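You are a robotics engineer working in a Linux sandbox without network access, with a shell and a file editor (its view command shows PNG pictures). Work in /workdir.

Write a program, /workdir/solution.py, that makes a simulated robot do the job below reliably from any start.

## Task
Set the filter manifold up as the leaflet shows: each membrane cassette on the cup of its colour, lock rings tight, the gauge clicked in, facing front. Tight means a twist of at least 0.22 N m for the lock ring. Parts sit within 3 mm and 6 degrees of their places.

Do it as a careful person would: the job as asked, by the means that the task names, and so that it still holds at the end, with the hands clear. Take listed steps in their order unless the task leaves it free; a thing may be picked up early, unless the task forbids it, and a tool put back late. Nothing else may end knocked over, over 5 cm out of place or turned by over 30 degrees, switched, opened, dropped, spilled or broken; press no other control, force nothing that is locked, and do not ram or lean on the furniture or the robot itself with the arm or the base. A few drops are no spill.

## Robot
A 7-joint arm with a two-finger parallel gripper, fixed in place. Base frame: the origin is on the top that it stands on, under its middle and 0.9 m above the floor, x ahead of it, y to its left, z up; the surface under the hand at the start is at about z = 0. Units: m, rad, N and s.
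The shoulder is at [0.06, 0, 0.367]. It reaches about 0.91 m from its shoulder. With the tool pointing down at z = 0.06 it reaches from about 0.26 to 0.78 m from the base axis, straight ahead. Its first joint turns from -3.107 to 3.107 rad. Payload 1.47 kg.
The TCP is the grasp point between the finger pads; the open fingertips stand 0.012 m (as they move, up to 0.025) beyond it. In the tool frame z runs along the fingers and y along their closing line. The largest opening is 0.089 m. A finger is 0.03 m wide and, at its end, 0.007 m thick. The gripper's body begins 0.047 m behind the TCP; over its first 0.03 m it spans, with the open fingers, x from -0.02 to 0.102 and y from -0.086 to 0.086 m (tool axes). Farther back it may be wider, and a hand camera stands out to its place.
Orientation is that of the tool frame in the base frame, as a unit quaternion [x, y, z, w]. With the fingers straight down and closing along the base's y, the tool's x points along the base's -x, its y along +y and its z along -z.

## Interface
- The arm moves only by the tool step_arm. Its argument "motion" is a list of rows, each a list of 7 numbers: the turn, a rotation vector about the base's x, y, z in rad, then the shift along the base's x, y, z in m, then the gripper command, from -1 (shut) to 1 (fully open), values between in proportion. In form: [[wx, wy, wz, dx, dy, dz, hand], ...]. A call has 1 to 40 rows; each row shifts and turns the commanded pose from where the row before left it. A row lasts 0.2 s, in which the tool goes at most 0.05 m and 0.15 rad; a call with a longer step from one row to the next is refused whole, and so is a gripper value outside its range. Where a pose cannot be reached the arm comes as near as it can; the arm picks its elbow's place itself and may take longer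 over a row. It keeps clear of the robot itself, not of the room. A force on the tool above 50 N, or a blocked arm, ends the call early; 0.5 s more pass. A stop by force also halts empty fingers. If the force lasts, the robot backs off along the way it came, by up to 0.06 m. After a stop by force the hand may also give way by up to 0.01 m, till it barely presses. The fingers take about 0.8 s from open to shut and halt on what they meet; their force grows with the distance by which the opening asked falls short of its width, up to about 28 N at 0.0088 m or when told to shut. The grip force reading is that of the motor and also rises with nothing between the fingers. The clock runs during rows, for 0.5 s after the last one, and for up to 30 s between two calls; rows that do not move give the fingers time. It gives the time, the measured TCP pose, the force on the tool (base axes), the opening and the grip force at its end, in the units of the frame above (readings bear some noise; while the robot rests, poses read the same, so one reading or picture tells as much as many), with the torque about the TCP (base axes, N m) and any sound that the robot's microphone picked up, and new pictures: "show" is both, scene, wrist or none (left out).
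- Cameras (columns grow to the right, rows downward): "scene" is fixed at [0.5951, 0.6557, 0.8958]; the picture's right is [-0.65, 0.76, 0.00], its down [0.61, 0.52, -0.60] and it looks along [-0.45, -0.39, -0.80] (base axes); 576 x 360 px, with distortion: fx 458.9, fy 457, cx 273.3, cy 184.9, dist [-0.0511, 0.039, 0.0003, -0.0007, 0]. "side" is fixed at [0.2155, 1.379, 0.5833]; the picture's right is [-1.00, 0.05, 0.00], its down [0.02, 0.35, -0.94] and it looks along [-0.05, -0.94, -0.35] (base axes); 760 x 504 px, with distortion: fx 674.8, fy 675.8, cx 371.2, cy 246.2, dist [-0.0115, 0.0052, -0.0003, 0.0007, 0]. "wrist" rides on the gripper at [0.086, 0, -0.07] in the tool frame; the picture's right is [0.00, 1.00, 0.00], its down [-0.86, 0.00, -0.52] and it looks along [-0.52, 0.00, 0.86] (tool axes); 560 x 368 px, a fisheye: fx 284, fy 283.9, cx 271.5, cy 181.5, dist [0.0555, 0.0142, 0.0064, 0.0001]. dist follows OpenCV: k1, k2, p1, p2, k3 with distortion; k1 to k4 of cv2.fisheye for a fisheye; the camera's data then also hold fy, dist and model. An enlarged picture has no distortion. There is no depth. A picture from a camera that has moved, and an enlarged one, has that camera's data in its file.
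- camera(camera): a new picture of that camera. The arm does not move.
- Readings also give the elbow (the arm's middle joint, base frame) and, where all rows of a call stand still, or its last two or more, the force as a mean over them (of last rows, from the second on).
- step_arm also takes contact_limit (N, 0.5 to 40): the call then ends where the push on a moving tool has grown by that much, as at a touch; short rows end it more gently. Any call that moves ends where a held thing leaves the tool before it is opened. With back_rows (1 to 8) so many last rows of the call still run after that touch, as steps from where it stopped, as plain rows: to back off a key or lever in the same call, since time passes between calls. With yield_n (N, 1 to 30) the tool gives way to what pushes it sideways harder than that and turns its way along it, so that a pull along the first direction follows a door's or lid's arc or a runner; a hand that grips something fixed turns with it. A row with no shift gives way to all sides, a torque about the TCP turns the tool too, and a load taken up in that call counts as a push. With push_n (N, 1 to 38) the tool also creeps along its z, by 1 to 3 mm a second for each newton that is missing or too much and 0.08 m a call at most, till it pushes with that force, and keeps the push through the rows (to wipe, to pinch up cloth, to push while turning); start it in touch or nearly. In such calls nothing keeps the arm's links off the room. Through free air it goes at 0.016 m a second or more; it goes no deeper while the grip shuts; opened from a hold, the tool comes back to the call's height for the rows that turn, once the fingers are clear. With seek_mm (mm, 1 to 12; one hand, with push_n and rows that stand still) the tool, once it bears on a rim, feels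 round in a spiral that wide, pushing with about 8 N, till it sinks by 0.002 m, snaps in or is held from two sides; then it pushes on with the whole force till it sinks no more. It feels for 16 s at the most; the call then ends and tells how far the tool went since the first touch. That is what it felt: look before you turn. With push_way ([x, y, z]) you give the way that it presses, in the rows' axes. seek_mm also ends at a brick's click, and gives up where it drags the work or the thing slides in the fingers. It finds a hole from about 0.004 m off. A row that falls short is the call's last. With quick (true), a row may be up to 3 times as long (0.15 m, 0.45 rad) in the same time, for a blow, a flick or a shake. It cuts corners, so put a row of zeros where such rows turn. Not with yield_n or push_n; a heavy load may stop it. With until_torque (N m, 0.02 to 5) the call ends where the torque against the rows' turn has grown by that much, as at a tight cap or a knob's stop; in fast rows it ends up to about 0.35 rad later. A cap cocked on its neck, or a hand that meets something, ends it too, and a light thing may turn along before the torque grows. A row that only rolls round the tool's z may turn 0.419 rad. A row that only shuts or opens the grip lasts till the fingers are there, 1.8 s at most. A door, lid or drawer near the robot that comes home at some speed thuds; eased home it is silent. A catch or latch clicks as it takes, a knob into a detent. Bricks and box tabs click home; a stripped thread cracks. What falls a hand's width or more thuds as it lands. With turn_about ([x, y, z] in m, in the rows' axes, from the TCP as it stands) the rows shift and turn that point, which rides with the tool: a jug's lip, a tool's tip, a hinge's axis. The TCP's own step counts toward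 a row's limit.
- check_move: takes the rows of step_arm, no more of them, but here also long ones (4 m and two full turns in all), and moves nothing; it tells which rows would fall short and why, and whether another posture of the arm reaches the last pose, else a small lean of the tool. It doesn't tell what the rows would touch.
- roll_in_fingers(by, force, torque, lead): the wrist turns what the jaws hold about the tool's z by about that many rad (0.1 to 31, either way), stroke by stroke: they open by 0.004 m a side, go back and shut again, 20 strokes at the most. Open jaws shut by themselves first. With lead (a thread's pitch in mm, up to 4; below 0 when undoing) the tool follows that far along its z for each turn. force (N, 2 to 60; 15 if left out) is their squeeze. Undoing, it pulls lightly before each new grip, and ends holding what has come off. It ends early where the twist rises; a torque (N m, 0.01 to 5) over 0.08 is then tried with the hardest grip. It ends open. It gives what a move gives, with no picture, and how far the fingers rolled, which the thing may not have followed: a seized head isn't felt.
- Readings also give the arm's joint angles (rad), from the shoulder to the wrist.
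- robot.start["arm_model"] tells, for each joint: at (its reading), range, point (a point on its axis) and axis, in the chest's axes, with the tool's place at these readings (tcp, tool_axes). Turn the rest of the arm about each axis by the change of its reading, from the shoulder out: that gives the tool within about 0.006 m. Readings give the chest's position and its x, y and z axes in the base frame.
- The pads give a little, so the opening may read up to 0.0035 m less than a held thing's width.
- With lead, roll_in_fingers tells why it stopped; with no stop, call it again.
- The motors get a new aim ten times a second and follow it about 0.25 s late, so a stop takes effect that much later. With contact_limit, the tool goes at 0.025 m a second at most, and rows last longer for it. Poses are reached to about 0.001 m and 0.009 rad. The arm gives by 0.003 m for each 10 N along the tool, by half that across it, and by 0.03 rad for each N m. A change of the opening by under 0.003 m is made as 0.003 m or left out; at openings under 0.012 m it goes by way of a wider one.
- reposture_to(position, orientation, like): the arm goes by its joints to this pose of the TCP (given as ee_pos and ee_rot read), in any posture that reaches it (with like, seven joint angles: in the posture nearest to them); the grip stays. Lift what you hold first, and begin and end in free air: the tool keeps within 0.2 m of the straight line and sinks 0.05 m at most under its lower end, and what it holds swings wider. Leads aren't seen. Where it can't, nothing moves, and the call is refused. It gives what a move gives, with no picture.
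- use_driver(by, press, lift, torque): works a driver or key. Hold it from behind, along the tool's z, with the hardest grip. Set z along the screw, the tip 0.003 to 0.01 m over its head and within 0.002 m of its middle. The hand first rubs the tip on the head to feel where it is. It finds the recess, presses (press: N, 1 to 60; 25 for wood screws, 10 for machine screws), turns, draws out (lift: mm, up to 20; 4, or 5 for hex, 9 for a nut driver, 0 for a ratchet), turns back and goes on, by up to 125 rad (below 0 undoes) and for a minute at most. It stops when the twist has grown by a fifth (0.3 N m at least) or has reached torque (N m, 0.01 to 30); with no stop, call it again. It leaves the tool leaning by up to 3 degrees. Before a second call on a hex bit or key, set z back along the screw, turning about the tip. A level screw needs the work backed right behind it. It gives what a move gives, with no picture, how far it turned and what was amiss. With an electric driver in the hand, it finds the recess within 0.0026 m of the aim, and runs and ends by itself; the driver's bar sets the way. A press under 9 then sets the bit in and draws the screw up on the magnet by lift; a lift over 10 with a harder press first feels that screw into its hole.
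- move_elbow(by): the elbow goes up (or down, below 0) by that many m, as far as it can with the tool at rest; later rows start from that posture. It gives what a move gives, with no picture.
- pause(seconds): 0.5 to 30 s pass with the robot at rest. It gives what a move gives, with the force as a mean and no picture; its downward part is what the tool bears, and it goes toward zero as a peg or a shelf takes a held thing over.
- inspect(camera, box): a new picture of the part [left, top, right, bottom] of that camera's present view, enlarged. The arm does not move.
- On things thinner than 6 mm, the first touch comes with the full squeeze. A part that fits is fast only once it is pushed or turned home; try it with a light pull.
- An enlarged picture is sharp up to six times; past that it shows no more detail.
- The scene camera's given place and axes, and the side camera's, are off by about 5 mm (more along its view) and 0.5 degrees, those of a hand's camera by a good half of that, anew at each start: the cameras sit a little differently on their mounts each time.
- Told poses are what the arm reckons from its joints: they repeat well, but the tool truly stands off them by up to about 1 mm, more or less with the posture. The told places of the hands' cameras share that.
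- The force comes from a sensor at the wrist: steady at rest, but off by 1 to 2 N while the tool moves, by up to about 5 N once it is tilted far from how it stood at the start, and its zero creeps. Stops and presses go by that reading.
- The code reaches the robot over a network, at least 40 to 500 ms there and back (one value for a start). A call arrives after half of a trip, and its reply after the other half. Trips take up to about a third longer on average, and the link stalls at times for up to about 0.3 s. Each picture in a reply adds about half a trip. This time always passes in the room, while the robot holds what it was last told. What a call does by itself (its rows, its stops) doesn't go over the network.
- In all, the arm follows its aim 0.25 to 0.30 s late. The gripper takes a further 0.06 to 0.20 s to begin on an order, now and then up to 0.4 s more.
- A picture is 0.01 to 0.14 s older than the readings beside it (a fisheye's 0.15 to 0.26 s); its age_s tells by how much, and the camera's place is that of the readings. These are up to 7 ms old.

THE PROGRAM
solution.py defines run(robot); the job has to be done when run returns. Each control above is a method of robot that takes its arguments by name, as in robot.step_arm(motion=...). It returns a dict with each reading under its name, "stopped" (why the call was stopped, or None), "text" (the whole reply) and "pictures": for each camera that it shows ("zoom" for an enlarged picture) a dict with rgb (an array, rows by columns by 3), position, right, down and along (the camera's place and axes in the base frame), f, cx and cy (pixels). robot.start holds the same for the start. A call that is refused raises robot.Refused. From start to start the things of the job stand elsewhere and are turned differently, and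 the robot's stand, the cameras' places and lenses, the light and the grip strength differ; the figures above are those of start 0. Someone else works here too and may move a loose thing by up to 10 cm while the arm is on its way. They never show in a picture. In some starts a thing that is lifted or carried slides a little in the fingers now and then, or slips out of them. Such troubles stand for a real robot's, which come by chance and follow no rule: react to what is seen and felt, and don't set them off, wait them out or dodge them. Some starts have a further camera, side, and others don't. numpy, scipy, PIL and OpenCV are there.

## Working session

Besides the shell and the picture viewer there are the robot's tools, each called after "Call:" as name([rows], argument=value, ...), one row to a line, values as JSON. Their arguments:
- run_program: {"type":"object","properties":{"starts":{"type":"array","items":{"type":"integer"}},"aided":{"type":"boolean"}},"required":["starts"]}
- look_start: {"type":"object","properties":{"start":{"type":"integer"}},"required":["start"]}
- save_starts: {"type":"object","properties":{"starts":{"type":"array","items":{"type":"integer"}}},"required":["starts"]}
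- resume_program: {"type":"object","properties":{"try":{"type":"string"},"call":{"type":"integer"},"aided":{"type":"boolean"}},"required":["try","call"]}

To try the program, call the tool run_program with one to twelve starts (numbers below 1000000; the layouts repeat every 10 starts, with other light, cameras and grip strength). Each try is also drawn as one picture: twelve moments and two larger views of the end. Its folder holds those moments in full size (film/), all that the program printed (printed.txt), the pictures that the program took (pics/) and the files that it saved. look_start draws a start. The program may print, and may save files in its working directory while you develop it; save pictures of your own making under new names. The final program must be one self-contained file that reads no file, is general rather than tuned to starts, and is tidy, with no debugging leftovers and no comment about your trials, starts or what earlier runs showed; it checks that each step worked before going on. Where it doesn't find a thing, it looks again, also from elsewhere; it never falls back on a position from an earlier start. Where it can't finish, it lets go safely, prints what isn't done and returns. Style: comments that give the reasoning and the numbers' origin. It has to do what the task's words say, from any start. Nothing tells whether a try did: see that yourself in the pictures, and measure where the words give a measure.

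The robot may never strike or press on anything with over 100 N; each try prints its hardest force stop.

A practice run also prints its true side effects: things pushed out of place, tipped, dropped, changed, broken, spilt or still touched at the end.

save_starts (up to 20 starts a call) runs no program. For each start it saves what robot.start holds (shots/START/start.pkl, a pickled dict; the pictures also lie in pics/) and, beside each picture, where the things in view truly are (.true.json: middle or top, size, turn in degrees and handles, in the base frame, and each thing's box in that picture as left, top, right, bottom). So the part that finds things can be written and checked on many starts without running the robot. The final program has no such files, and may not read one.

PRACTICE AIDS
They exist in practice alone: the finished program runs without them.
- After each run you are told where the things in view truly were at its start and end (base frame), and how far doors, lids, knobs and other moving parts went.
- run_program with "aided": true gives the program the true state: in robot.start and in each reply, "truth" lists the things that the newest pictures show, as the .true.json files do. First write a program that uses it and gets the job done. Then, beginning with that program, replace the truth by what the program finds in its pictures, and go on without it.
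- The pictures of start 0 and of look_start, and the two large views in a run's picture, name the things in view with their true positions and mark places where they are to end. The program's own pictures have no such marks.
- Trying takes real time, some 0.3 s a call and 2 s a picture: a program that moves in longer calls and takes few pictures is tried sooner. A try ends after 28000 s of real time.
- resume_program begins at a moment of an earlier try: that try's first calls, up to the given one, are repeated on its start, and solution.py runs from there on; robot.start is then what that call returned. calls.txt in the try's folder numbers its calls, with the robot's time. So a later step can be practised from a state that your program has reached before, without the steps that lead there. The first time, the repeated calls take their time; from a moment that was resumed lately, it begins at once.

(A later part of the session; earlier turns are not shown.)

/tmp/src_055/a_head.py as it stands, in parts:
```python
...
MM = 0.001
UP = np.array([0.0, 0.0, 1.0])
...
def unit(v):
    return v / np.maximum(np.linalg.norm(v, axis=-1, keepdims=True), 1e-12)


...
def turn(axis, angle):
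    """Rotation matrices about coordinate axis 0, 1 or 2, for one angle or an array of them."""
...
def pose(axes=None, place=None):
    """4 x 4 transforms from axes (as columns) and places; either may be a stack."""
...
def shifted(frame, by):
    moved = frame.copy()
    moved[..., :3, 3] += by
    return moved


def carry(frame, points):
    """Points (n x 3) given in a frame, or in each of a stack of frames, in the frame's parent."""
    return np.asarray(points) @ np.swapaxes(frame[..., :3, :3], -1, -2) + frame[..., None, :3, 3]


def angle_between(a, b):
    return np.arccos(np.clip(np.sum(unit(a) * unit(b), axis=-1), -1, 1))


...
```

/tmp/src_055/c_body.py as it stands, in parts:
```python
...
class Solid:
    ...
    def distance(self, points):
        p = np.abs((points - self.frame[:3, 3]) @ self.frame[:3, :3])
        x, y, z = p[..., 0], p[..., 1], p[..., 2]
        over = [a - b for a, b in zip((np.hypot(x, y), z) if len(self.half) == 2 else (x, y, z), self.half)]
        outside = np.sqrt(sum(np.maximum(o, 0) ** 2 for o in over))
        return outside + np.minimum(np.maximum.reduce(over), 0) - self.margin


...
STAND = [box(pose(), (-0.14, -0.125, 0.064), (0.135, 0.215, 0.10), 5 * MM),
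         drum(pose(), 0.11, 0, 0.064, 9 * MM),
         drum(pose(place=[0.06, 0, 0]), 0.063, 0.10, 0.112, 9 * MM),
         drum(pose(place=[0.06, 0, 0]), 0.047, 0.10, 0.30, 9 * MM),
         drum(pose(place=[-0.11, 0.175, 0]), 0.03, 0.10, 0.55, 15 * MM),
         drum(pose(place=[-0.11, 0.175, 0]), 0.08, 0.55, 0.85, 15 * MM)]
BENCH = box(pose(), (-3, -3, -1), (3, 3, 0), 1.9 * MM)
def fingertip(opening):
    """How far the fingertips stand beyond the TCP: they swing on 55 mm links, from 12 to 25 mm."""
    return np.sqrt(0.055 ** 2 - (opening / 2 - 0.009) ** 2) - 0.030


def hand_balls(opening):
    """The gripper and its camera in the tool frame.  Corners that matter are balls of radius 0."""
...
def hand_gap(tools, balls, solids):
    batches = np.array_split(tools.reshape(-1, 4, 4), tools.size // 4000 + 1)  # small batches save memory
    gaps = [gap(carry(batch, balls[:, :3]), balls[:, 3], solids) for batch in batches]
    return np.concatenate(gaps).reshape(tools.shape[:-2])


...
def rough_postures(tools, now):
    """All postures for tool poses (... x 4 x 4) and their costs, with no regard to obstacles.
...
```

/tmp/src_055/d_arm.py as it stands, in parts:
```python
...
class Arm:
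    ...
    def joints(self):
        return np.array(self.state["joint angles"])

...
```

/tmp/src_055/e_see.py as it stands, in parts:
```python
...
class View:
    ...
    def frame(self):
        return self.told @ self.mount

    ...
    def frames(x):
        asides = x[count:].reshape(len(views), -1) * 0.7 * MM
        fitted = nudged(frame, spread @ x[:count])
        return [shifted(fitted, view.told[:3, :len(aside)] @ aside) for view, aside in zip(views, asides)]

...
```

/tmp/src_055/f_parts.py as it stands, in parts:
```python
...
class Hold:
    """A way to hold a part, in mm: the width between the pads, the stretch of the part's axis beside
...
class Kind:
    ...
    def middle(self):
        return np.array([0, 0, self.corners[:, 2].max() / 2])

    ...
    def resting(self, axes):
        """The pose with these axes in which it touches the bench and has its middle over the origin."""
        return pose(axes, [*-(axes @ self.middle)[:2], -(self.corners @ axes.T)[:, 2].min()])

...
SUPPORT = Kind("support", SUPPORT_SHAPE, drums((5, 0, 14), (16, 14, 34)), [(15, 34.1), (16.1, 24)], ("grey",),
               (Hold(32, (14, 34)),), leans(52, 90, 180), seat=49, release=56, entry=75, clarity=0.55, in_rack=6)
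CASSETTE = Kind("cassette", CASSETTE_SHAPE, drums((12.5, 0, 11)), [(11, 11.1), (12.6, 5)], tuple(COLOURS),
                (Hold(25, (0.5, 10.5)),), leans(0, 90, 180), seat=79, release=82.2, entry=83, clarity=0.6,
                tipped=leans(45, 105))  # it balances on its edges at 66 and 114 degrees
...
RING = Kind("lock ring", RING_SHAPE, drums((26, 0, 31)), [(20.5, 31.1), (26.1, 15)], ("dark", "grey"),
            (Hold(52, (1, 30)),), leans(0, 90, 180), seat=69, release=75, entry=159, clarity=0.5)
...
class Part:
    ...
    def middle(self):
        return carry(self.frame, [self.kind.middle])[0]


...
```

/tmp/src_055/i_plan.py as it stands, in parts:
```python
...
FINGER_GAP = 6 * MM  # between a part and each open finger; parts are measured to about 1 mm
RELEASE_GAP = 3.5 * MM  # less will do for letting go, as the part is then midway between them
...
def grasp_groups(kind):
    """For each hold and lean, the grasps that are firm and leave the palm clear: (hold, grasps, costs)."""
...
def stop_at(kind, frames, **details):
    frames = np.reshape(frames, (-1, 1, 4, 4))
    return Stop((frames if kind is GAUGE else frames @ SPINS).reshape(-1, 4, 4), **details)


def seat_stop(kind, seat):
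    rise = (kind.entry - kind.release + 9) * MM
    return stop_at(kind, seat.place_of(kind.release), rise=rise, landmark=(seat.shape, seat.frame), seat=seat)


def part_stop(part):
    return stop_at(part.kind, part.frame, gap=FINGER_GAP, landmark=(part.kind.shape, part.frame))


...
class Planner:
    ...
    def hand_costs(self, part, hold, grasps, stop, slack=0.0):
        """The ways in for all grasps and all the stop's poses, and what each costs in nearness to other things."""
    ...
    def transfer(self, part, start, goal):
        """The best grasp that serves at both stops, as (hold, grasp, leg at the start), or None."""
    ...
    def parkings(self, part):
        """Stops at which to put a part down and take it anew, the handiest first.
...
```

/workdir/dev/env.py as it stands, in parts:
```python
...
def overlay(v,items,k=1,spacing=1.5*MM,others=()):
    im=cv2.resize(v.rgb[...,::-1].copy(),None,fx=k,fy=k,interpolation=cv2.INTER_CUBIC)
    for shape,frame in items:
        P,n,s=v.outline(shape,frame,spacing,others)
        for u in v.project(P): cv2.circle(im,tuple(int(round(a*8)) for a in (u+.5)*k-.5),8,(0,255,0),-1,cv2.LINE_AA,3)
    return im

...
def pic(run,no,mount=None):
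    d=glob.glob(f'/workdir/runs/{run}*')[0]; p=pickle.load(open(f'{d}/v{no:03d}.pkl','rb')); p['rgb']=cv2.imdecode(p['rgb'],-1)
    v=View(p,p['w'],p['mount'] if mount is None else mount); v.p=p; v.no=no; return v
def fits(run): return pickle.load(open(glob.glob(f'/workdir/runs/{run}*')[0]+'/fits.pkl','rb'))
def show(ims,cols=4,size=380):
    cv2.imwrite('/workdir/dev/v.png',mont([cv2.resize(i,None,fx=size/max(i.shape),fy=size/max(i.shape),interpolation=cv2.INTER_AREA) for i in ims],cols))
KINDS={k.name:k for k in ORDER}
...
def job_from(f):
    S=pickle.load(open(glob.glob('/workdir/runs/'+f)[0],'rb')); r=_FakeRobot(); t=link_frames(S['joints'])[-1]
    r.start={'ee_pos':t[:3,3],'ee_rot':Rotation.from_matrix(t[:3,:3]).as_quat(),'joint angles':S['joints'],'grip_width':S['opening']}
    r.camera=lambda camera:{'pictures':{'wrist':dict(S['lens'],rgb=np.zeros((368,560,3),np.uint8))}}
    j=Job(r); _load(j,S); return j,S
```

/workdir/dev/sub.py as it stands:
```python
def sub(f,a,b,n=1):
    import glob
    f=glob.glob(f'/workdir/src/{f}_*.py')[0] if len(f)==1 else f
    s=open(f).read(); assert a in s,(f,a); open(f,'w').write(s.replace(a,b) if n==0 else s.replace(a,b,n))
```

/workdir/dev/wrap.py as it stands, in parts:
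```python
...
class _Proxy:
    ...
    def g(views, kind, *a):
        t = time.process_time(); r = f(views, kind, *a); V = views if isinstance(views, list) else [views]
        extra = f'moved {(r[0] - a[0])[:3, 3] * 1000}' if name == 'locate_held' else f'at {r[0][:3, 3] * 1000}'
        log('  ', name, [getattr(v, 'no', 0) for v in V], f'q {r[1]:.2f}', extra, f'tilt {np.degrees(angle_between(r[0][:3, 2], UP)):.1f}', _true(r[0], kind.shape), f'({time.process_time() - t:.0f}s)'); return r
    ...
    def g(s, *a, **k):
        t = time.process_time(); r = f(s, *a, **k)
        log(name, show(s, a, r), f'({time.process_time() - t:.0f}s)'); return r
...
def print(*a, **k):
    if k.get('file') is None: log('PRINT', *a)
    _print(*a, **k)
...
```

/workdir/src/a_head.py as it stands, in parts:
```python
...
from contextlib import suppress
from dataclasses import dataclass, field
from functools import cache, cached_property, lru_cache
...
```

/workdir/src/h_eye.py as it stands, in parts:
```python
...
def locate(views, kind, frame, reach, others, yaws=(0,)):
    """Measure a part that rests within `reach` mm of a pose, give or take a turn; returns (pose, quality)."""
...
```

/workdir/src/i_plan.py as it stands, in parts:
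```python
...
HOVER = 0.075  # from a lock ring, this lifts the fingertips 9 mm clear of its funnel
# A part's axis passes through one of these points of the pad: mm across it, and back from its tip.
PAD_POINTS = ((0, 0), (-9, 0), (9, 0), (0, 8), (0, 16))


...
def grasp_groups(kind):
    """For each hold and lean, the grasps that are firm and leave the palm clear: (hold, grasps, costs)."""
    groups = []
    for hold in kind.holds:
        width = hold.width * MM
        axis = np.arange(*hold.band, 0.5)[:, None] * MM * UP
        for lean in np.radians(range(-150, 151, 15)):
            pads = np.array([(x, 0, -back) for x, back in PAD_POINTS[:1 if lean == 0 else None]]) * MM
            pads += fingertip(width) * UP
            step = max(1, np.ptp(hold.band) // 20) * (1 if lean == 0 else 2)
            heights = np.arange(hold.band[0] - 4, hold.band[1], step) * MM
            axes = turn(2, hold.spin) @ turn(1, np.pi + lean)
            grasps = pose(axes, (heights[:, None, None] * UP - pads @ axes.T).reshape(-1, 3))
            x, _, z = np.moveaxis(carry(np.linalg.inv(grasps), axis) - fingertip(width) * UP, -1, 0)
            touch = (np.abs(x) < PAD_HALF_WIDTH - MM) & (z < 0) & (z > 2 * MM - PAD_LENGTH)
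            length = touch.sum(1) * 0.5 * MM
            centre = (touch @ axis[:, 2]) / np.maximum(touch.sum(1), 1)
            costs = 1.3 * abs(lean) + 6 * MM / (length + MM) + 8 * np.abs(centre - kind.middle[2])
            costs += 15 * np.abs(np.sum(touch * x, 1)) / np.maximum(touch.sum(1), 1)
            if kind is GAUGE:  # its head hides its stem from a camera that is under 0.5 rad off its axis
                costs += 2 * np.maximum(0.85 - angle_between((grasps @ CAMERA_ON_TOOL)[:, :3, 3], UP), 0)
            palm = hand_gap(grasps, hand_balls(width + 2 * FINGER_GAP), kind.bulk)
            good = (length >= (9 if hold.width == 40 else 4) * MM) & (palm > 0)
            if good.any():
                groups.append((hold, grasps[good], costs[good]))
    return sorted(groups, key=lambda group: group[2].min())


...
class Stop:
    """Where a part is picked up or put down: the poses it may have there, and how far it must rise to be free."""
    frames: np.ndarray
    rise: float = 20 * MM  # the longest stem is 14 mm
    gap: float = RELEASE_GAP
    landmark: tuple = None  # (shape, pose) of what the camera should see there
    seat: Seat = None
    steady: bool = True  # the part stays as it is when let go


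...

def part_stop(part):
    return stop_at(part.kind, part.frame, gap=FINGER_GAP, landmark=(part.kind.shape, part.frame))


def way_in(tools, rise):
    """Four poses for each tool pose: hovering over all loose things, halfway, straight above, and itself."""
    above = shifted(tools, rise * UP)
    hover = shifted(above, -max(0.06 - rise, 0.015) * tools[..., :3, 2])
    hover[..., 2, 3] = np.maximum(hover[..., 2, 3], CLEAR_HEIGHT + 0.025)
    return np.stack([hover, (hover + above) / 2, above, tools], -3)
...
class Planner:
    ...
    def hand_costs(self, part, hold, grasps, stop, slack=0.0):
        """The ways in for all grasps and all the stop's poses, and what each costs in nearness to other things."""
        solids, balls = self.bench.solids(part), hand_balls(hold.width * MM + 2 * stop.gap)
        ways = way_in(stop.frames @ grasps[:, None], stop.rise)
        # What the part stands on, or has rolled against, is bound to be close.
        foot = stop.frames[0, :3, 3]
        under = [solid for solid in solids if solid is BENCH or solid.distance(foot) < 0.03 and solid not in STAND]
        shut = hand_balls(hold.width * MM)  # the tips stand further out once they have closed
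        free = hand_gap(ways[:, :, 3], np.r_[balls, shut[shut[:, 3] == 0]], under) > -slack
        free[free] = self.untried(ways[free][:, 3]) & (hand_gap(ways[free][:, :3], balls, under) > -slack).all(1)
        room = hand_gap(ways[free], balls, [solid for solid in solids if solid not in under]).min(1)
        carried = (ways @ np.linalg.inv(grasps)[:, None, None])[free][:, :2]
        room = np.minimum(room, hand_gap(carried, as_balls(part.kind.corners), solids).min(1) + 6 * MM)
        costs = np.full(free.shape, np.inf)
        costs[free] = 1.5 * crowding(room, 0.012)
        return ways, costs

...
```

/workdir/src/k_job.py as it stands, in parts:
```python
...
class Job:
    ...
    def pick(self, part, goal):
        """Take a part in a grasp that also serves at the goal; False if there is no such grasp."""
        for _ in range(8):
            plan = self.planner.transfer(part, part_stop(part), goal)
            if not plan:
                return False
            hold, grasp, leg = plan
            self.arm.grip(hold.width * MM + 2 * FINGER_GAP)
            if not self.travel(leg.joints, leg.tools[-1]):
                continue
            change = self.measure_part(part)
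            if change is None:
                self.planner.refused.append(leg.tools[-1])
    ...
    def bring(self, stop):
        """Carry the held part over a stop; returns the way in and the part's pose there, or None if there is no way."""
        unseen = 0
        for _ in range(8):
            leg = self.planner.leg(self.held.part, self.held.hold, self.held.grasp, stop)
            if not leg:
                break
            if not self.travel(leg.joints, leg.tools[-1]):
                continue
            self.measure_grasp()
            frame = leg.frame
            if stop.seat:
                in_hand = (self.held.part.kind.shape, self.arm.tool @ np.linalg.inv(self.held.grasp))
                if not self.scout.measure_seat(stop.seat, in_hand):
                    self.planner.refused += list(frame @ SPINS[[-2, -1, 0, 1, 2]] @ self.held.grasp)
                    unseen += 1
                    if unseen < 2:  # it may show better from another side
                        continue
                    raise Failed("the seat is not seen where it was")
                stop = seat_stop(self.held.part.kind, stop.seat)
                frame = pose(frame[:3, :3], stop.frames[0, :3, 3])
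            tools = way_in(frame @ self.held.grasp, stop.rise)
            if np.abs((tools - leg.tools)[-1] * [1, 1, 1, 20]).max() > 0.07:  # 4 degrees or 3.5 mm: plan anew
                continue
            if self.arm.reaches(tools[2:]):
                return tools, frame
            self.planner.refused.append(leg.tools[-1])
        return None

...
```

```bash
cd /workdir; grep "confirm \|=== \|PRINT\|transfer\|candidates\|fit locate/<genexpr> \[\(49\|[0-9]*\)\] q 0.[4-9]" runs/056_start390/log.txt | awk -F'[][ ]' '$2>=160' | grep -v "NONE park" | cut -c1-170 | head -48; grep -n "def shapes" -A14 src/f_parts.py; sed -n 36,50p src/c_body.py; cat > /tmp/d2.py <<'E'
exec(open('/workdir/dev/env.py').read())
ims=[]
for n in (49,50):
    v=pic('056_start390',n); ims.append(v.rgb[...,::-1]); print(v.eye)
show(ims,2,500)
E
python /tmp/d2.py
```

```text
[166 304s] candidates support spots 74 [[-31.0, -126.0, 16.0, 90], [-29.0, -124.0, 14.0, 52], [230.0, -112.0, 16.0, 90], [226.0, -77.0, 14.0, 52], [125.0, -168.0, 37.0, 0
[169 337s]    fit locate/<genexpr> [49] q 0.68 at [ -46.1 -136.3   15.9] tilt 89.9 support err [-1.1 -0.6 -0. ] truetilt 89
[169 337s]    fit locate/<genexpr> [49] q 0.71 at [ -46.  -136.1   15.7] tilt 89.9 support err [-1.  -0.4 -0.2] truetilt 89
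[174 346s] confirm None (17s)
[183 374s] confirm None (21s)
[230 417s] confirm None (16s)
[237 441s] confirm None (17s)
[243 465s] confirm None (18s)
[296 547s] candidates support spots 115 [[66.0, -108.0, 14.0, 52], [88.0, -194.0, 16.0, 90], [145.0, -49.0, 14.0, 52], [48.0, -317.0, 16.0, 90]] (66s)
[302 586s] confirm None (18s)
[308 610s] confirm None (12s)
[315 631s] confirm None (5s)
[323 648s] confirm None (14s)
[344 693s] candidates support spots 141 [[118.0, 110.0, 14.0, 52], [118.0, 152.0, 14.0, 52], [275.0, -282.0, 16.0, 90], [141.0, -128.0, 34.0, 52], [291.0, -156.0, 16.0, 9
[351 732s] confirm None (4s)
[357 742s] confirm None (4s)
[365 756s] confirm None (13s)
[373 779s] confirm None (4s)
[380 793s] confirm None (13s)
[464 952s] candidates support spots 306 [[202.0, 704.0, 14.0, 52], [214.0, 564.0, 17.0, 180], [206.0, 566.0, 14.0, 52], [46.0, -520.0, 14.0, 52], [107.0, -126.0, 34.0, 52
[464 952s] confirm None (0s)
[474 1003s] confirm None (5s)
[481 1020s]    fit locate/<genexpr> [119] q 0.58 at [  45.3 -504.1    4. ] tilt 50.5 support err [ -69.7 -314.3   -8.1] truetilt 0
[485 1031s] confirm support grey mid [  46.4 -517.    14.8] tilt 50.3 support err [ -68.6 -314.    -8.2] truetilt 0 (5s)
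[485 1031s] === fit support blue
[485 1031s] transfer support lean 45 width 32 cost 0.2 seat (1s)
[489 1040s] PRINT support (blue): the part is not seen where it was
[489 1040s] === regain [  36.  -539.8  120.2]
[504 1066s] candidates support spots 41 [[-85.0, -568.0, 16.0, 90], [-39.0, -568.0, 16.0, 90], [101.0, -222.0, 34.0, 52], [72.0, -568.0, 16.0, 90], [54.0, -520.0, 14.0, 5
[511 1102s] confirm None (5s)
[518 1118s] confirm None (5s)
[525 1132s] confirm None (6s)
[532 1149s] confirm None (5s)
[538 1164s] confirm None (5s)
[544 1177s] confirm None (13s)
[595 1254s] candidates support spots 94 [[-29.0, -126.0, 16.0, 90], [-31.0, -128.0, 14.0, 52], [37.0, -520.0, 14.0, 52], [-21.0, -520.0, 14.0, 52], [127.0, -168.0, 34.0, 
[598 1289s]    fit locate/<genexpr> [152] q 0.67 at [ -46.1 -136.4   15.8] tilt 90.0 support err [-1.1 -0.8 -0.2] truetilt 89
[604 1299s] confirm None (14s)
[611 1324s] confirm None (5s)
[617 1337s] confirm None (5s)
[623 1350s] confirm None (14s)
[645 1397s] candidates support spots 143 [[118.0, 108.0, 14.0, 52], [118.0, 148.0, 14.0, 52], [291.0, -156.0, 16.0, 90], [141.0, -128.0, 34.0, 52], [314.0, -220.0, 16.0, 
[652 1436s] confirm None (4s)
[658 1446s] confirm None (4s)
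[666 1464s] confirm None (13s)
[674 1488s] confirm None (5s)
[680 1500s] confirm None (12s)
[766 1660s] candidates support spots 301 [[206.0, 704.0, 14.0, 52], [216.0, 564.0, 17.0, 180], [206.0, 566.0, 14.0, 52], [-109.0, 283.0, 14.0, 52]] (175s)
285:    def shapes(self, near, without=None):
286-        """The (shape, frame) that may hide something at a point, but for the one in the frame `without`."""
287-        shapes = [(seat.shape, seat.frame) for seat in self.seats] + [(p.kind.shape, p.frame) for p in self.loose]
288-        return [(shape, frame) for shape, frame in shapes
289-                if frame is not without and np.linalg.norm((frame[:3, 3] - near)[:2]) < 0.11]


def drum(frame, radius, low, high, margin=2 * MM):
    return Solid(frame @ pose(place=[0, 0, (low + high) / 2]), (radius, (high - low) / 2), margin)


# The stand: plate, foot, flange, column and mast, with the margins that the robot's controller keeps.
STAND = [box(pose(), (-0.14, -0.125, 0.064), (0.135, 0.215, 0.10), 5 * MM),
         drum(pose(), 0.11, 0, 0.064, 9 * MM),
         drum(pose(place=[0.06, 0, 0]), 0.063, 0.10, 0.112, 9 * MM),
         drum(pose(place=[0.06, 0, 0]), 0.047, 0.10, 0.30, 9 * MM),
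         drum(pose(place=[-0.11, 0.175, 0]), 0.03, 0.10, 0.55, 15 * MM),
         drum(pose(place=[-0.11, 0.175, 0]), 0.08, 0.55, 0.85, 15 * MM)]
BENCH = box(pose(), (-3, -3, -1), (3, 3, 0), 1.9 * MM)

[-0.1137 -0.2658  0.208 ]
[ 0.148  -0.2297  0.2612]
```

View /workdir/dev/v.png

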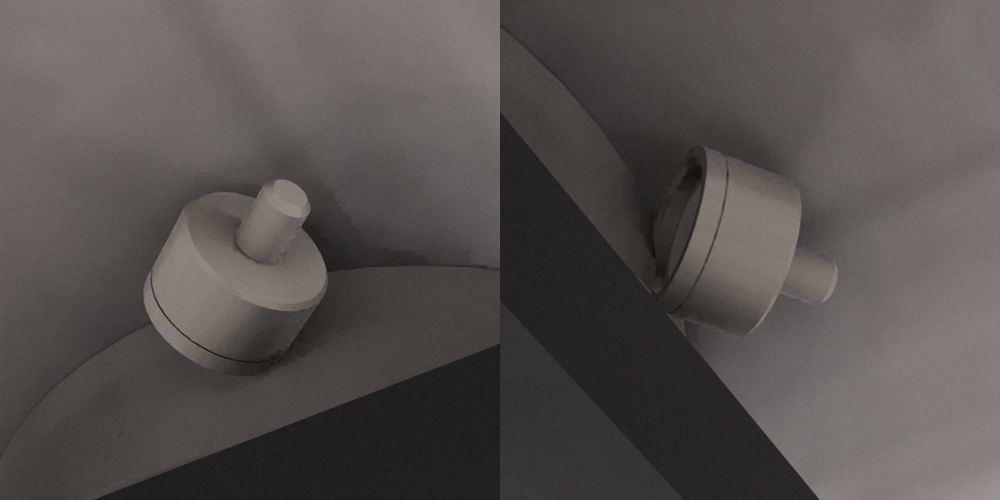

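```bash
cd /workdir; cat > /tmp/e.py <<'E'
exec(open('/workdir/dev/sub.py').read())
sub('i', '''    gap: float = RELEASE_GAP
''', '''    run: float = 0.06  # how far the hover is from it
    gap: float = RELEASE_GAP
''')
sub('i', '''def part_stop(part):
    return stop_at(part.kind, part.frame, gap=FINGER_GAP, landmark=(part.kind.shape, part.frame))


def way_in(tools, rise):
    """Four poses for each tool pose: hovering over all loose things, halfway, straight above, and itself."""
    above = shifted(tools, rise * UP)
    hover = shifted(above, -max(0.06 - rise, 0.015) * tools[..., :3, 2])
''', '''def part_stops(part):
    """The ways to take a part up.  One at the edge of the stand's plate, or under it, has no room to rise;
    unless its stem is in a hole, it may be drawn out along the fingers instead."""
    stop = stop_at(part.kind, part.frame, gap=FINGER_GAP, landmark=(part.kind.shape, part.frame))
    if STAND[0].distance(part.middle + 0.07 * UP) > 0.04 or part.kind.in_rack and part.frame[2, 2] > 0.9:
        return [stop]
    return [stop, replace(stop, rise=3 * MM, run=0.13)]


def way_in(tools, stop):
    """Four poses for each tool pose: hovering over all loose things, halfway, straight above, and itself."""
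    above = shifted(tools, stop.rise * UP)
    hover = shifted(above, -max(stop.run - stop.rise, 0.015) * tools[..., :3, 2])
''')
sub('i', 'way_in(stop.frames @ grasps[:, None], stop.rise)', 'way_in(stop.frames @ grasps[:, None], stop)')
sub('k', 'way_in(frame @ self.held.grasp, stop.rise)', 'way_in(frame @ self.held.grasp, stop)')
sub('k', '''            plan = self.planner.transfer(part, part_stop(part), goal)
''', '''            plan = next(filter(None, (self.planner.transfer(part, start, goal) for start in part_stops(part))), None)
''')
sub('a', 'import dataclass, field', 'import dataclass, field, replace')
E
python /tmp/e.py; grep -n "part_stop\b" dev/*.py | cut -c1-100; sed -n 100,127p src/f_parts.py; sed -n 52,125p src/c_body.py; sed -n 150,200p src/b_kin.py
cat > /tmp/d1.py <<'E'
exec(open('/workdir/dev/env.py').read())
def diag(j,part):
  P=j.planner
  for st in part_stops(part):
    print('stop',st.rise)
    for hold,grasps,costs in grasp_groups(part.kind):
      ways,c=P.hand_costs(part,hold,grasps,st)
      f=np.isfinite(c)
      if f.any():
        w=ways[f]
        r=rough_postures(w[:,::3],j.arm.joints)[1].min(-1)
        print(hold.width, round(np.degrees(angle_between(grasps[0][:3,2],-UP))), len(grasps), f.sum(), 'hover ok',np.isfinite(r[:,0]).sum(),'end ok',np.isfinite(r[:,1]).sum(),'both',np.isfinite(r.max(1)).sum(), c[f].min())
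j,S=job_from('056_start397/s0243.pkl')
part=[p for p in j.bench.loose if p.kind is CASSETTE and p.shade=='blue'][0]
diag(j,part)
j,S=job_from('056_start390/s0137.pkl')
F=[f for f in fits('056_start390')]
print(type(F[0]), len(F[0]))
ax=unit(np.array([15.,10.3,0])); part=Part(SUPPORT,pose(np.c_[UP,np.cross(ax,UP),ax],[-0.046,-0.1362,0.016]),'grey'); print(part.middle, np.linalg.det(part.frame))
diag(j,part)
E
python /tmp/d1.py
```

```text
dev/chain.py:15:            r=j.planner.transfer(part,part_stop(part),seat_stop(kind,seat))
dev/chain.py:18:                r=j.planner.transfer(part,part_stop(part),stop)
dev/plan.py:24:            t=time.time(); r=P.transfer(part,part_stop(part),seat_stop(k,seat)); t=ti

    @cached_property
    def lying(self):
        """The other poses in which it can rest over the origin; it may even stand on the end of its stem."""
        on_stem = [self.resting(frame[:3, :3]) for frame in self.standing if self.in_rack]
        return on_stem + [self.resting(turn(2, yaw) @ axes) for axes in self.rests if axes[2, 2] < 0.99
                          for yaw in (YAWS if axes[2, 2] > -0.99 else [0])]


def leans(*degrees):
    return tuple(turn(1, np.radians(degrees)))


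COLOURS = {"red": 0, "yellow": 45, "blue": 220}  # hues in degrees
SUPPORT = Kind("support", SUPPORT_SHAPE, drums((5, 0, 14), (16, 14, 34)), [(15, 34.1), (16.1, 24)], ("grey",),
               (Hold(32, (14, 34)),), leans(52, 90, 180), seat=49, release=56, entry=75, clarity=0.55, in_rack=6)
CASSETTE = Kind("cassette", CASSETTE_SHAPE, drums((12.5, 0, 11)), [(11, 11.1), (12.6, 5)], tuple(COLOURS),
                (Hold(25, (0.5, 10.5)),), leans(0, 90, 180), seat=79, release=82.2, entry=83, clarity=0.6,
                tipped=leans(45, 105))  # it balances on its edges at 66 and 114 degrees
FUNNEL = Kind("funnel", FUNNEL_SHAPE, drums((18.5, 0, 9), (14.4, 9, 75)), [(14.4, 40)], ("grey",),
              (Hold(29, (13, 74)),), leans(0, 93.5, 180), seat=83.5, release=84.5, entry=90, clarity=0.38)
RING = Kind("lock ring", RING_SHAPE, drums((26, 0, 31)), [(20.5, 31.1), (26.1, 15)], ("dark", "grey"),
            (Hold(52, (1, 30)),), leans(0, 90, 180), seat=69, release=75, entry=159, clarity=0.5)
GAUGE = Kind("gauge", GAUGE_SHAPE, drums((4, 0, 12), (8, 12, 24)) + drums((20, 0, 20), frame=GAUGE_SHAPE[1].frame),
             [(8.1, 18)], ("dark", "grey", "yellow", "red"),
             tuple(Hold(*((40, (37, 49)) if k % 2 else (20, (26, 60))), k * np.pi / 2) for k in range(4)),
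             (turn(0, np.pi / 2), *leans(112)), seat=42, release=42, entry=54, clarity=0.48, in_rack=8)
ORDER = (SUPPORT, CASSETTE, FUNNEL, RING, GAUGE)  # the leaflet's steps
def fingertip(opening):
    """How far the fingertips stand beyond the TCP: they swing on 55 mm links, from 12 to 25 mm."""
    return np.sqrt(0.055 ** 2 - (opening / 2 - 0.009) ** 2) - 0.030


def hand_balls(opening):
    """The gripper and its camera in the tool frame.  Corners that matter are balls of radius 0."""
    y, z = opening / 2 / MM, fingertip(opening) / MM
    finger = [(x, y + 3.5, z - back, 3.5) for x in (-11.5, -4, 4, 11.5) for back in (3.5, 14, 24, 34.5)]
    finger += [(x, y + out, z, 0) for x in (-15, -7, 0, 7, 15) for out in (0, 7)]
    finger += [(0, y + 7, z - back, 7) for back in (16, 28, 40)]
    finger += [(x, y + 14, z - back, 0) for x in (-7, 7) for back in (9, 24, 39)]
    finger += [(0, y + 10 + 9 * k, z - 44 - 10 * k, 9) for k in range(4)]
    finger += [(0, y / 2 + 36, z / 2 - 84, 10)]
    body = [(x, y, -57, 10) for x in (-12, 0, 12) for y in range(-42, 43, 14)]
    body += [(0, y, -78, 26) for y in (-27, 0, 27)] + [(0, y, -105, 33) for y in (-19, 19)]
    body += [(0, 0, -135, 41), (0, 0, -170, 40), (0, -43, -163, 11), (-40, 0, -92, 15), (-40, 0, -110, 15)]
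    body += [(-55, y, z, 0) for y in (-18, 18) for z in (-80, -122)]
    camera = [(x, y, z, 0) for x, z in ((75, -76), (97, -63), (110, -85), (88, -98)) for y in (-13, 13)]
    camera += [(92.5, 0, -81, 14), (50, 0, -130, 7), (65, 0, -115, 7), (78, 0, -102, 7)]
    return np.r_[finger, np.array(finger) * [1, -1, 1, 1], body, camera] * MM


def as_balls(points):
    return np.c_[points, np.zeros(len(points))]


def gap(centres, radii, solids, far=0.06):
    """The least distance of each set of balls (... x n x 3) from the solids, counted up to `far`."""
    least = np.full(centres.shape[:-2], far)
    middle = centres.mean(-2)
    spread = np.linalg.norm(centres - middle[..., None, :], axis=-1).max(-1) + radii.max()
    for solid in solids:
        near = solid.distance(middle) - spread < least
        if near.any():
            least[near] = np.minimum(least[near], (solid.distance(centres[near]) - radii).min(-1))
    return least


def hand_gap(tools, balls, solids):
    batches = np.array_split(tools.reshape(-1, 4, 4), tools.size // 4000 + 1)  # small batches save memory
    gaps = [gap(carry(batch, balls[:, :3]), balls[:, 3], solids) for batch in batches]
    return np.concatenate(gaps).reshape(tools.shape[:-2])


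def arm_gap(joints, balls, solids):
    """The least distance of the arm from the solids and from itself; `balls` ride on the tool."""
    frames = link_frames(joints)
    large = balls[(balls[:, 3] >= 9 * MM) & (balls[:, 2] > -0.15) & (balls[:, 3] != 10 * MM)]
    links = [(carry(frame, b[:, :3]), b[:, 3]) for frame, b in zip(frames[:6] + frames[7:], ARM_BALLS + [large])]

    def joined(*numbers):
        return (np.concatenate([links[i][0] for i in numbers], -2), np.concatenate([links[i][1] for i in numbers]))

    least = gap(*joined(2, 3, 4, 5), solids)
    for (a, ra), (b, rb) in ((joined(0, 1), joined(4, 5, 6)), (joined(3, 4), joined(6))):
        apart = np.linalg.norm(a[..., :, None, :] - b[..., None, :, :], axis=-1) - ra[:, None] - rb
        least = np.minimum(least, apart.min((-1, -2)) - 6 * MM)
    return least


def crowding(distance, roomy):
    """A cost that is 0 from `roomy` on, 1 at a touch and infinite beyond it."""
    return np.where(distance < 0, np.inf, (1 - np.minimum(distance / roomy, 1)) ** 2)


def rough_postures(tools, now):
    """All postures for tool poses (... x 4 x 4) and their costs, with no regard to obstacles.

    The wrist is tried all round the tool's axis.  Near the stand only a wrist that is turned
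    sideways or inward reaches; elsewhere the plain posture with the elbow up is the cheapest.
    """
    outward = np.einsum("...i,...ij->...j", tools[..., :3, 3] - SHOULDER, tools[..., :3, :3])
    last_joint = np.radians(np.arange(0, 360, 8)) - np.arctan2(outward[..., 1], outward[..., 0])[..., None]
stop 0.02
stop 0.003
25 30 31 1 hover ok 1 end ok 1 both 1 0.49524039040103507
25 45 31 3 hover ok 3 end ok 3 both 3 0.026544430342377946
25 45 30 3 hover ok 3 end ok 3 both 3 0.026544430342377946
<class 'dict'> 6
[-0.032  -0.1266  0.016 ] 1.0
stop 0.02
stop 0.003
```

```bash
cd /workdir; sed -i 's/part_stop(part)/part_stops(part)[0]/' dev/chain.py dev/plan.py; cat > /tmp/d3.py <<'E'
exec(open('/workdir/dev/env.py').read())
src=open('/tmp/d1.py').read(); exec(src[src.index('def diag'):src.index('j,S=')])
j,S=job_from('056_start390/s0137.pkl')
object.__setattr__(SUPPORT,'holds',(Hold(32,(14,34)),Hold(10,(1,13))))
ax=unit(np.array([15.,10.3,0])); part=Part(SUPPORT,pose(np.c_[UP,np.cross(ax,UP),ax],[-0.046,-0.1362,0.016]),'grey')
diag(j,part)
F=[f for f in fits('056_start390')]
vs=[pic('056_start390',n) for n in (49,50)]
fr,q=locate(vs,SUPPORT,part.frame,12,[],np.radians(range(-16,17,8))); print(fr[:3,3],q)
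for v in vs: print(locate([v],SUPPORT,part.frame,12,[],np.radians(range(-16,17,8))))
show([overlay(v,[(SUPPORT.shape,fr)],2) for v in vs],2,600)
E
python /tmp/d3.py; grep -n "^def locate(" -A22 src/h_eye.py; grep -n "^def refine" -A48 src/e_see.py; grep -n "^def likeliest" -A16 src/h_eye.py
```

```text
stop 0.02
stop 0.003
10 75 2 2 hover ok 2 end ok 2 both 2 0.8093744580124103
[-0.0456 -0.1358  0.0157] 0.5230170259529456
(array([[-0.0015,  0.569 ,  0.8223, -0.0461],
       [-0.0011, -0.8223,  0.569 , -0.1362],
       [ 1.    ,  0.    ,  0.0019,  0.0159],
       [ 0.    ,  0.    ,  0.    ,  1.    ]]), np.float64(0.690938469744678))
(array([[-0.0066,  0.5682,  0.8229, -0.0452],
       [-0.0046, -0.8229,  0.5682, -0.1359],
       [ 1.    ,  0.    ,  0.008 ,  0.016 ],
       [ 0.    ,  0.    ,  0.    ,  1.    ]]), np.float64(0.4332016386238671))
82:def locate(views, kind, frame, reach, others, yaws=(0,)):
83-    """Measure a part that rests within `reach` mm of a pose, give or take a turn; returns (pose, quality)."""
84-    if angle_between(frame[:3, 2], UP) < 0.035:  # so small a lean is an error of the last measurement
85-        frame = turned(kind, frame, np.cross(frame[:3, 2], UP), 1)
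86-    upright = kind is not GAUGE and abs(frame[2, 2]) > 0.99
87-    tries = [climb(views, kind.shape, turned(kind, frame, UP, yaw), [(reach, 1.5), (1.5, 0.5)], others=others)
88-             for yaw in ((0,) if upright else yaws)]
89-    spread = freedom(2, 0.7, 0.015, 0 if upright else 0.08)
90-    # Beside a faint edge a shadow may win the coarse search, so the given pose is tried as well.
91-    return max((refine(views, kind.shape, start, spread, others) for start in (*foremost(tries, 1), frame)),
92-               key=lambda fit: fit[1])
93-
94-
95-def likeliest(views, kind, fits, others):
96-    """Of some (pose, quality), the one that explains the most edges.  A cassette that is upside down
97-    shows all the outline that it has on an upright one too, so the share alone would not do."""
98-    return max(fits, key=lambda fit: (fit[1] - 0.4) * sum(
99-        len(view.outline(kind.shape, fit[0], 2 * MM, others)[0]) for view in views))
100-
101-
102-def locate_fallen(views, kind, middle, others):
103-    """Measure a part that rests on the bench in any way, near a point; returns (pose, quality)."""
104-    tries = [climb(views, kind.rough, shifted(rest, middle * [1, 1, 0]), [(14, 2)], others=others)
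240:def refine(views, shape, frame, spread, others=()):
241-    """Fit a pose to the edges.  `spread` (6 x n) spans its freedom, each column as long as is likely.
242-
243-    Returns the pose and the share of its visible outline that has an edge on it.  The edges' errors
244-    of about 0.1 mm go together, so however many there are, they count as three measurements a view.
245-    Several views may each be off by the arm's own error, 0.7 mm, across their line of sight.
246-    """
247-    def frames(x):
248-        asides = x[count:].reshape(len(views), -1) * 0.7 * MM
249-        fitted = nudged(frame, spread @ x[:count])
250-        return [shifted(fitted, view.told[:3, :len(aside)] @ aside) for view, aside in zip(views, asides)]
251-
252-    def misses(x):
253-        return np.concatenate([edge_misses(*sighting) for sighting in zip(views, frames(x), marks)])
254-
255-    count, several = spread.shape[1], len(views) > 1
256-    change = np.zeros(count + 2 * len(views) * several)
257-    for reach in (2.0,) * several + (1.2, 0.7, 0.5):
258-        marks = [edge_marks(view, shape, at, reach * MM, others) for view, at in zip(views, frames(change))]
259-        weights, scale = np.concatenate([m[3] for m in marks]), reach / 3
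260-        worth = np.sqrt(3 * len(views) / (weights @ weights + 1)) / 0.1
261-        change = least_squares(lambda x: np.r_[worth * scale * np.arctan(misses(x) / scale), x], change, max_nfev=12).x
262-    on_edge = weights * (np.abs(misses(change)) < 0.3 * weights)
263-    return nudged(frame, spread @ change[:count]), on_edge.sum() / max(len(weights), 30)
264-
265-
266-def freedom(aside, up, tilt, spin=0.0):
267-    """A spread for `refine`: mm along the bench and upward, rad about level axes and the upright one."""
268-    spread = np.diag([aside * MM, aside * MM, up * MM, tilt, tilt, spin])
269-    return spread[:, spread.any(0)]
270-
271-
272-def climb(views, shape, frame, steps, axes=np.eye(3)[:2], others=()):
273-    """The best match near a pose, from searches of (reach, step) in mm in turn; returns (score, pose)."""
274-    for reach, step in np.array(steps) * MM:
275-        offsets = grid(reach, step, axes)
276-        scores = match(views, shape, frame, offsets, step, others)
277-        frame = shifted(frame, offsets[np.argmax(scores - 0.1 * np.linalg.norm(offsets, axis=1))])
278-    return scores.max(), frame
279-
280-
281-def paint(views, shape, frame, circles, at=None):
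282-    """Hue, saturation and brightness (the picture's light parts count as 1) on circles of a shape."""
283-    found = [np.zeros((0, 3))]
284-    for view in views:
285-        points = view.outline([Lathe(None, circles, frame=at)], frame, 2 * MM, [(shape, frame)])[0]
286-        if len(points):
287-            rgb = sample(view.rgb, view.project(points)[None]).astype(np.float32)
288-            found.append(cv2.cvtColor(rgb / view.light, cv2.COLOR_RGB2HSV)[0])
95:def likeliest(views, kind, fits, others):
96-    """Of some (pose, quality), the one that explains the most edges.  A cassette that is upside down
97-    shows all the outline that it has on an upright one too, so the share alone would not do."""
98-    return max(fits, key=lambda fit: (fit[1] - 0.4) * sum(
99-        len(view.outline(kind.shape, fit[0], 2 * MM, others)[0]) for view in views))
100-
101-
102-def locate_fallen(views, kind, middle, others):
103-    """Measure a part that rests on the bench in any way, near a point; returns (pose, quality)."""
104-    tries = [climb(views, kind.rough, shifted(rest, middle * [1, 1, 0]), [(14, 2)], others=others)
105-             for rest in kind.standing + kind.lying]
106-    fits = [locate(views, kind, start, 6, others, np.radians(range(-9, 10, 3))) for start in foremost(tries, 6)]
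107-    return likeliest(views, kind, fits, others)
108-
109-
110-def locate_askew(views, kind, middle, others):
111-    """Measure a part that leans on something, in two or more pictures; returns (pose, quality).
```

View /workdir/dev/v.png

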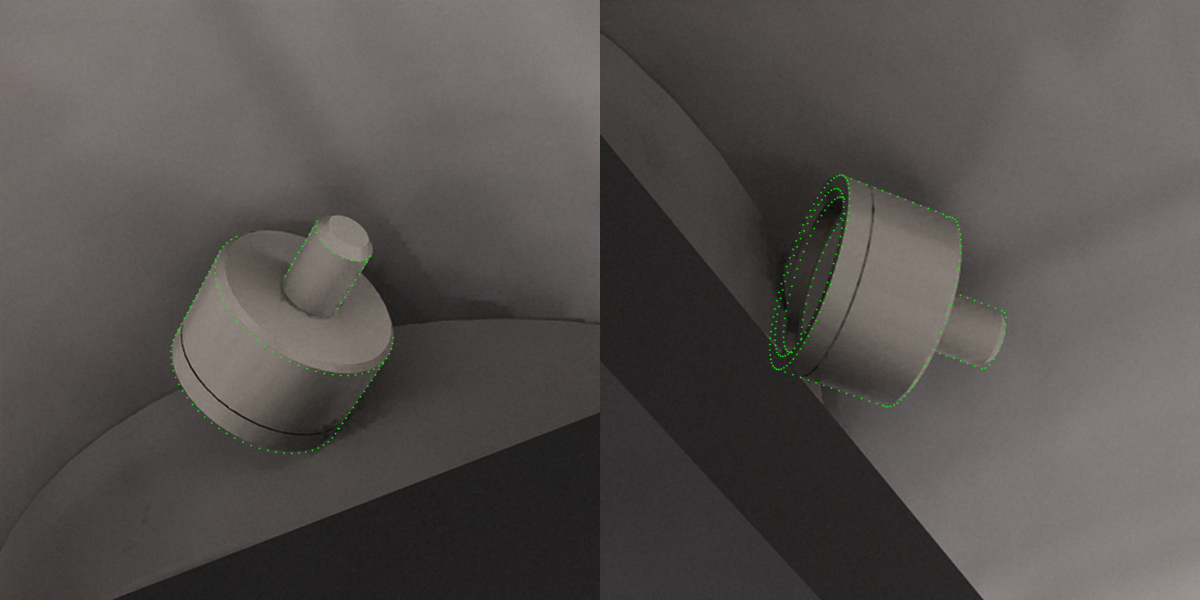

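```bash
cd /workdir; grep -n "class Hold" -B1 -A8 src/f_parts.py; sed -n 52,98p src/f_parts.py; nproc; cat > /tmp/d4.py <<'E'
import os; os.environ['OMP_NUM_THREADS']='1'; os.environ['OPENBLAS_NUM_THREADS']='1'
exec(open('/workdir/dev/env.py').read())
j,S=job_from('056_start390/s0137.pkl'); j.bench.loose=[]; j.bench.holes=[]; P=j.planner
j.bench.places=list(j.bench.places)
def ends(kind):
    L=2*kind.middle[2]; hold=Hold(L/MM,(0,0))
    pads=np.array([(x,0,-b) for x in (-9,0,9) for b in ((5,10) if kind is not RING else (-12,0))])*MM+fingertip(L)*UP
    out=[]
    for s in (1,-1):
        axes=turn(0,s*np.pi/2); g=pose(axes,kind.middle-pads@axes.T)
        out.append((hold,g[hand_gap(g,hand_balls(L+2*FINGER_GAP),kind.bulk)>0],None))
    return out
STEM=replace(SUPPORT,holds=(Hold(10,(1,13)),))
def ok(part,st,groups):
    for hold,grasps,_ in groups:
        ways,c=P.hand_costs(part,hold,grasps,st); f=np.isfinite(c)
        if f.any() and np.isfinite(rough_postures(ways[f][:40,::3],j.arm.joints)[1].min(-1).max(1)).any(): return True
    return False
def case(a):
    name,seed=a; kind=KINDS[name.split(':')[0]]; rng=np.random.default_rng(seed)
    b=np.radians(rng.uniform(-125,45)); out=np.array([np.cos(b),np.sin(b),0])
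    if name.endswith('lying'):
        ax=[a for a in kind.rests if abs(a[2,2])<0.2][0]
        fr=kind.resting(turn(2,b+np.pi/2+rng.normal(0,0.5)+np.pi*rng.integers(2))@ax)
        r=0.2
        while STAND[1].distance(carry(shifted(fr,r*out),kind.corners)).min()+9*MM>1*MM: r-=1*MM
        fr=shifted(fr,r*out)
    else:
        while True:
            p=np.r_[rng.uniform(-0.05,0.17),rng.uniform(-0.16,0.25),0]
            if np.linalg.norm(p)>0.11+kind.size and (p[0]>0.095 or p[1]>0.175 or p[1]<-0.085) : break
        fr=pose(place=p)
    part=Part(kind,fr,'grey'); sts=part_stops(part)
    a=ok(part,sts[0],grasp_groups(kind)); b_=a or ok(part,sts[-1],grasp_groups(kind))
    c=b_ or kind is SUPPORT and any(ok(part,s,grasp_groups(STEM)) for s in sts)
    d=b_ or name.endswith('lying') and any(ok(part,s,ends(kind)) for s in sts)
    return a,b_,c,d,c or d
from multiprocessing import Pool
with Pool(6) as pool:
  for name in ('cassette:flat','lock ring:flat','support:lying','lock ring:lying','funnel:lying'):
    t=time.time(); r=np.array(pool.map(case,[(name,s) for s in range(48)])); print(name,'old/drawn/+stem/+ends/all',r.mean(0).round(2),round(time.time()-t))
E
timeout 500 python /tmp/d4.py
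```

```text
46-@dataclass(frozen=True)
47:class Hold:
48-    """A way to hold a part, in mm: the width between the pads, the stretch of the part's axis beside
49-    which they may bear, and the hand's turn about that axis (for a part that isn't round)."""
50-    width: float
51-    band: tuple
52-    spin: float = 0.0
53-
54-
55-@dataclass(eq=False)
    spin: float = 0.0


@dataclass(eq=False)
class Kind:
    """A kind of part.  Heights are those of its foot above the bench, in mm."""
    name: str
    shape: list
    bulk: list
    skin: list  # circles on its surface at which its shade is read
    shades: tuple
    holds: tuple
    rests: tuple  # the ways it can lie on the bench, the upright one first if it has one
    seat: float  # when fitted
    release: float  # when let go: the pads can't follow a support or cassette into its recess
    entry: float  # when just clear of what it goes into or over
    clarity: float  # the least share of its outline that shows as an edge in an enlarged picture
    in_rack: float = 0  # in a hole of the rack; 0 if it has no stem
    tipped: tuple = ()  # ways to let it go from which it falls to a rest that is nearer to upright

    @property
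    def rough(self):
        """Its shape in a wide picture, in which a funnel's lines are too fine to show."""
        return FUNNEL_SILHOUETTE if self.shape is FUNNEL_SHAPE else self.shape

    @cached_property
    def corners(self):
        """Points round the ends and the middle of each of its drums."""
        a = np.radians(range(0, 360, 30))
        ring = np.concatenate([np.c_[np.cos(a), np.sin(a), 0 * a + z] for z in (-1, 0, 1)])
        return np.concatenate([carry(d.frame, ring * np.array(d.half)[[0, 0, 1]]) for d in self.bulk])

    @cached_property
    def middle(self):
        return np.array([0, 0, self.corners[:, 2].max() / 2])

    @cached_property
    def size(self):
        return np.linalg.norm(self.corners - self.middle, axis=1).max()

    def resting(self, axes):
        """The pose with these axes in which it touches the bench and has its middle over the origin."""
        return pose(axes, [*-(axes @ self.middle)[:2], -(self.corners @ axes.T)[:, 2].min()])

    @cached_property
    def standing(self):
        """The poses in which it stands upright over the origin, on the bench or in the rack."""
2
cassette:flat old/drawn/+stem/+ends/all [0.35 0.58 0.58 0.58 0.58] 14
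lock ring:flat old/drawn/+stem/+ends/all [0.52 0.96 0.96 0.96 0.96] 68
support:lying old/drawn/+stem/+ends/all [0.   0.02 0.08 0.02 0.08] 73
lock ring:lying old/drawn/+stem/+ends/all [0.   0.02 0.02 0.52 0.52] 181
funnel:lying old/drawn/+stem/+ends/all [0.   0.17 0.17 0.23 0.23] 74
```

```bash
cd /workdir; cat > /tmp/e.py <<'E'
exec(open('/workdir/dev/sub.py').read())
sub('i', '''# A part's axis passes through one of these points of the pad: mm across it, and back from its tip.
PAD_POINTS = ((0, 0), (-9, 0), (9, 0), (0, 8), (0, 16))
''', '''

def pad_points(lean):
    """The points of the pad through which a part's axis may pass: mm across it, and back from its tip.

    A hand that slants under the stand's plate gets only a corner of the pad down to a low part.
    """
    corners = [(-9, 4), (9, 4)] * bool(0.9 < abs(lean) < 1.2)
    return [(0, 0), (-9, 0), (9, 0), (0, 8), (0, 16), *corners] if lean else [(0, 0)]
''')
sub('i', 'PAD_POINTS[:1 if lean == 0 else None]', 'pad_points(lean)')
E
python /tmp/e.py; cat > /tmp/d5.py <<'E'
exec(open('/workdir/dev/env.py').read())
j,S=job_from('056_start397/s0243.pkl'); P=j.planner
part=[p for p in j.bench.loose if p.kind is CASSETTE and p.shade=='blue'][0]
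seat=j.bench.seats[0]
print([round(np.degrees(l)) for l in np.radians(range(-150,151,15)) if l==0])
for x,y in [(0.037,y) for y in (0.235,0.2157,0.205,0.195,0.185,0.175,0.165)]+[(0.1,0.19),(0.11,0.17),(0.12,0.1),(0.135,0.05),(0.1,-0.11),(0.05,-0.125)]:
    part.frame=pose(place=[x,y,0]); t=time.time(); res=None
    for n,goal in enumerate([seat_stop(CASSETTE,seat)]+P.parkings(part)[:6]):
        for k,st in enumerate(part_stops(part)):
            r=P.transfer(part,st,goal)
            if r: res=(n,k,round(np.degrees(angle_between(r[1][:3,2],-UP))),round(r[2].cost,2),r[2].joints.round(1).tolist()); break
        if res: break
    print(x,y,res,round(time.time()-t,1))
E
python /tmp/d5.py
```

```text
[0]
0.037 0.235 (0, 0, 30, np.float64(1.62), [0.6, 0.3, 1.0, 2.5, -0.3, 1.0, -2.9]) 0.7
0.037 0.2157 (0, 1, 30, np.float64(1.66), [0.6, 0.3, 1.0, 2.4, -0.2, 1.1, -2.9]) 1.2
0.037 0.205 (1, 1, 45, np.float64(0.79), [1.3, 0.5, 0.3, 2.1, -0.1, 1.3, 0.2]) 2.6
0.037 0.195 (1, 1, 45, np.float64(1.57), [1.3, 0.5, 0.4, 2.1, -0.1, 1.3, 0.2]) 2.6
0.037 0.185 None 11.7
0.037 0.175 None 10.4
0.037 0.165 None 9.6
0.1 0.19 None 9.1
0.11 0.17 None 9.4
0.12 0.1 (1, 1, 45, np.float64(0.72), [0.5, 0.2, -0.2, 2.6, 0.3, 1.1, 0.1]) 2.5
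0.135 0.05 (1, 1, 45, np.float64(1.26), [-0.7, 0.4, 0.9, 2.6, -0.2, 1.2, -2.8]) 3.0
0.1 -0.11 (1, 1, 45, np.float64(2.29), [-0.2, 0.5, -1.0, 2.4, 0.4, 1.3, 2.8]) 2.8
0.05 -0.125 None 9.0
```

```bash
cd /workdir; cat > /tmp/d6.py <<'E'
exec(open('/workdir/dev/env.py').read())
j,S=job_from('056_start397/s0243.pkl'); P=j.planner
part=[p for p in j.bench.loose if p.kind is CASSETTE and p.shade=='blue'][0]
part.frame=pose(place=[0.037,0.185,0]); st=part_stops(part)[-1]
for hold,grasps,costs in grasp_groups(CASSETTE):
    lean=round(np.degrees(angle_between(grasps[0][:3,2],-UP)))
    if lean not in (45,60,75): continue
    balls=hand_balls(0.025+0.012); shut=hand_balls(0.025)
    ways=way_in(st.frames@grasps[:,None],st)
    gb=hand_gap(ways[:,0,3],np.r_[balls,shut[shut[:,3]==0]],[BENCH])
    i=np.argsort(-gb)[:3]
    gs=np.array([hand_gap(ways[i],balls,[s]) for s in STAND[:2]]).min(0)
    print(lean,'cam up' if grasps[0][2,0]>0 else 'cam down',len(grasps),'bench',(gb[i]*1000).round(1),'stand',(gs.min(-1).max(-1)*1000).round(1), (gs[0,gs[0].min(-1).argmax()]*1000).round(1))
    w=carry(ways[i[0],0,3],balls[:,:3])[:,2]-balls[:,3]; print('   lowest',(balls[w.argmin()]*1000).round(0),w.min())
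E
python /tmp/d6.py
```

```text
45 cam down 31 bench [ 0.4 -1.6 -3.6] stand [-6.6 -6.6 -6.6] [41.5 -6.6 -4.3 -3.2]
   lowest [15. 19. 24.  0.] 0.002763075342267711
45 cam up 30 bench [ 0.4 -1.6 -3.6] stand [-6.6 -6.6 -6.6] [41.5 -6.6 -4.3 -3.2]
   lowest [-15.  19.  24.   0.] 0.0027630753422677075
60 cam down 41 bench [-28.8 -30.8 -30.8] stand [5.1 8.6 5.1] [60.   5.1  7.5 10.3]
   lowest [ 92.   0. -81.  14.] -0.0268688595207026
60 cam up 41 bench [-0.6 -2.6 -2.6] stand [5.1 8.6 5.1] [60.   5.1  7.5 10.3]
   lowest [-15.  19.  24.   0.] 0.001661442811027647
75 cam down 27 bench [-66.5 -68.5 -70.5] stand [19.1 20.8 20.8] [60.  20.8 19.1 22.1]
   lowest [110. -13. -85.   0.] -0.06461726576351584
75 cam up 27 bench [-14.7 -16.7 -18.7] stand [19.1 20.8 20.8] [60.  20.8 19.1 22.1]
   lowest [-55. -18. -80.   0.] -0.01278544054312969
```

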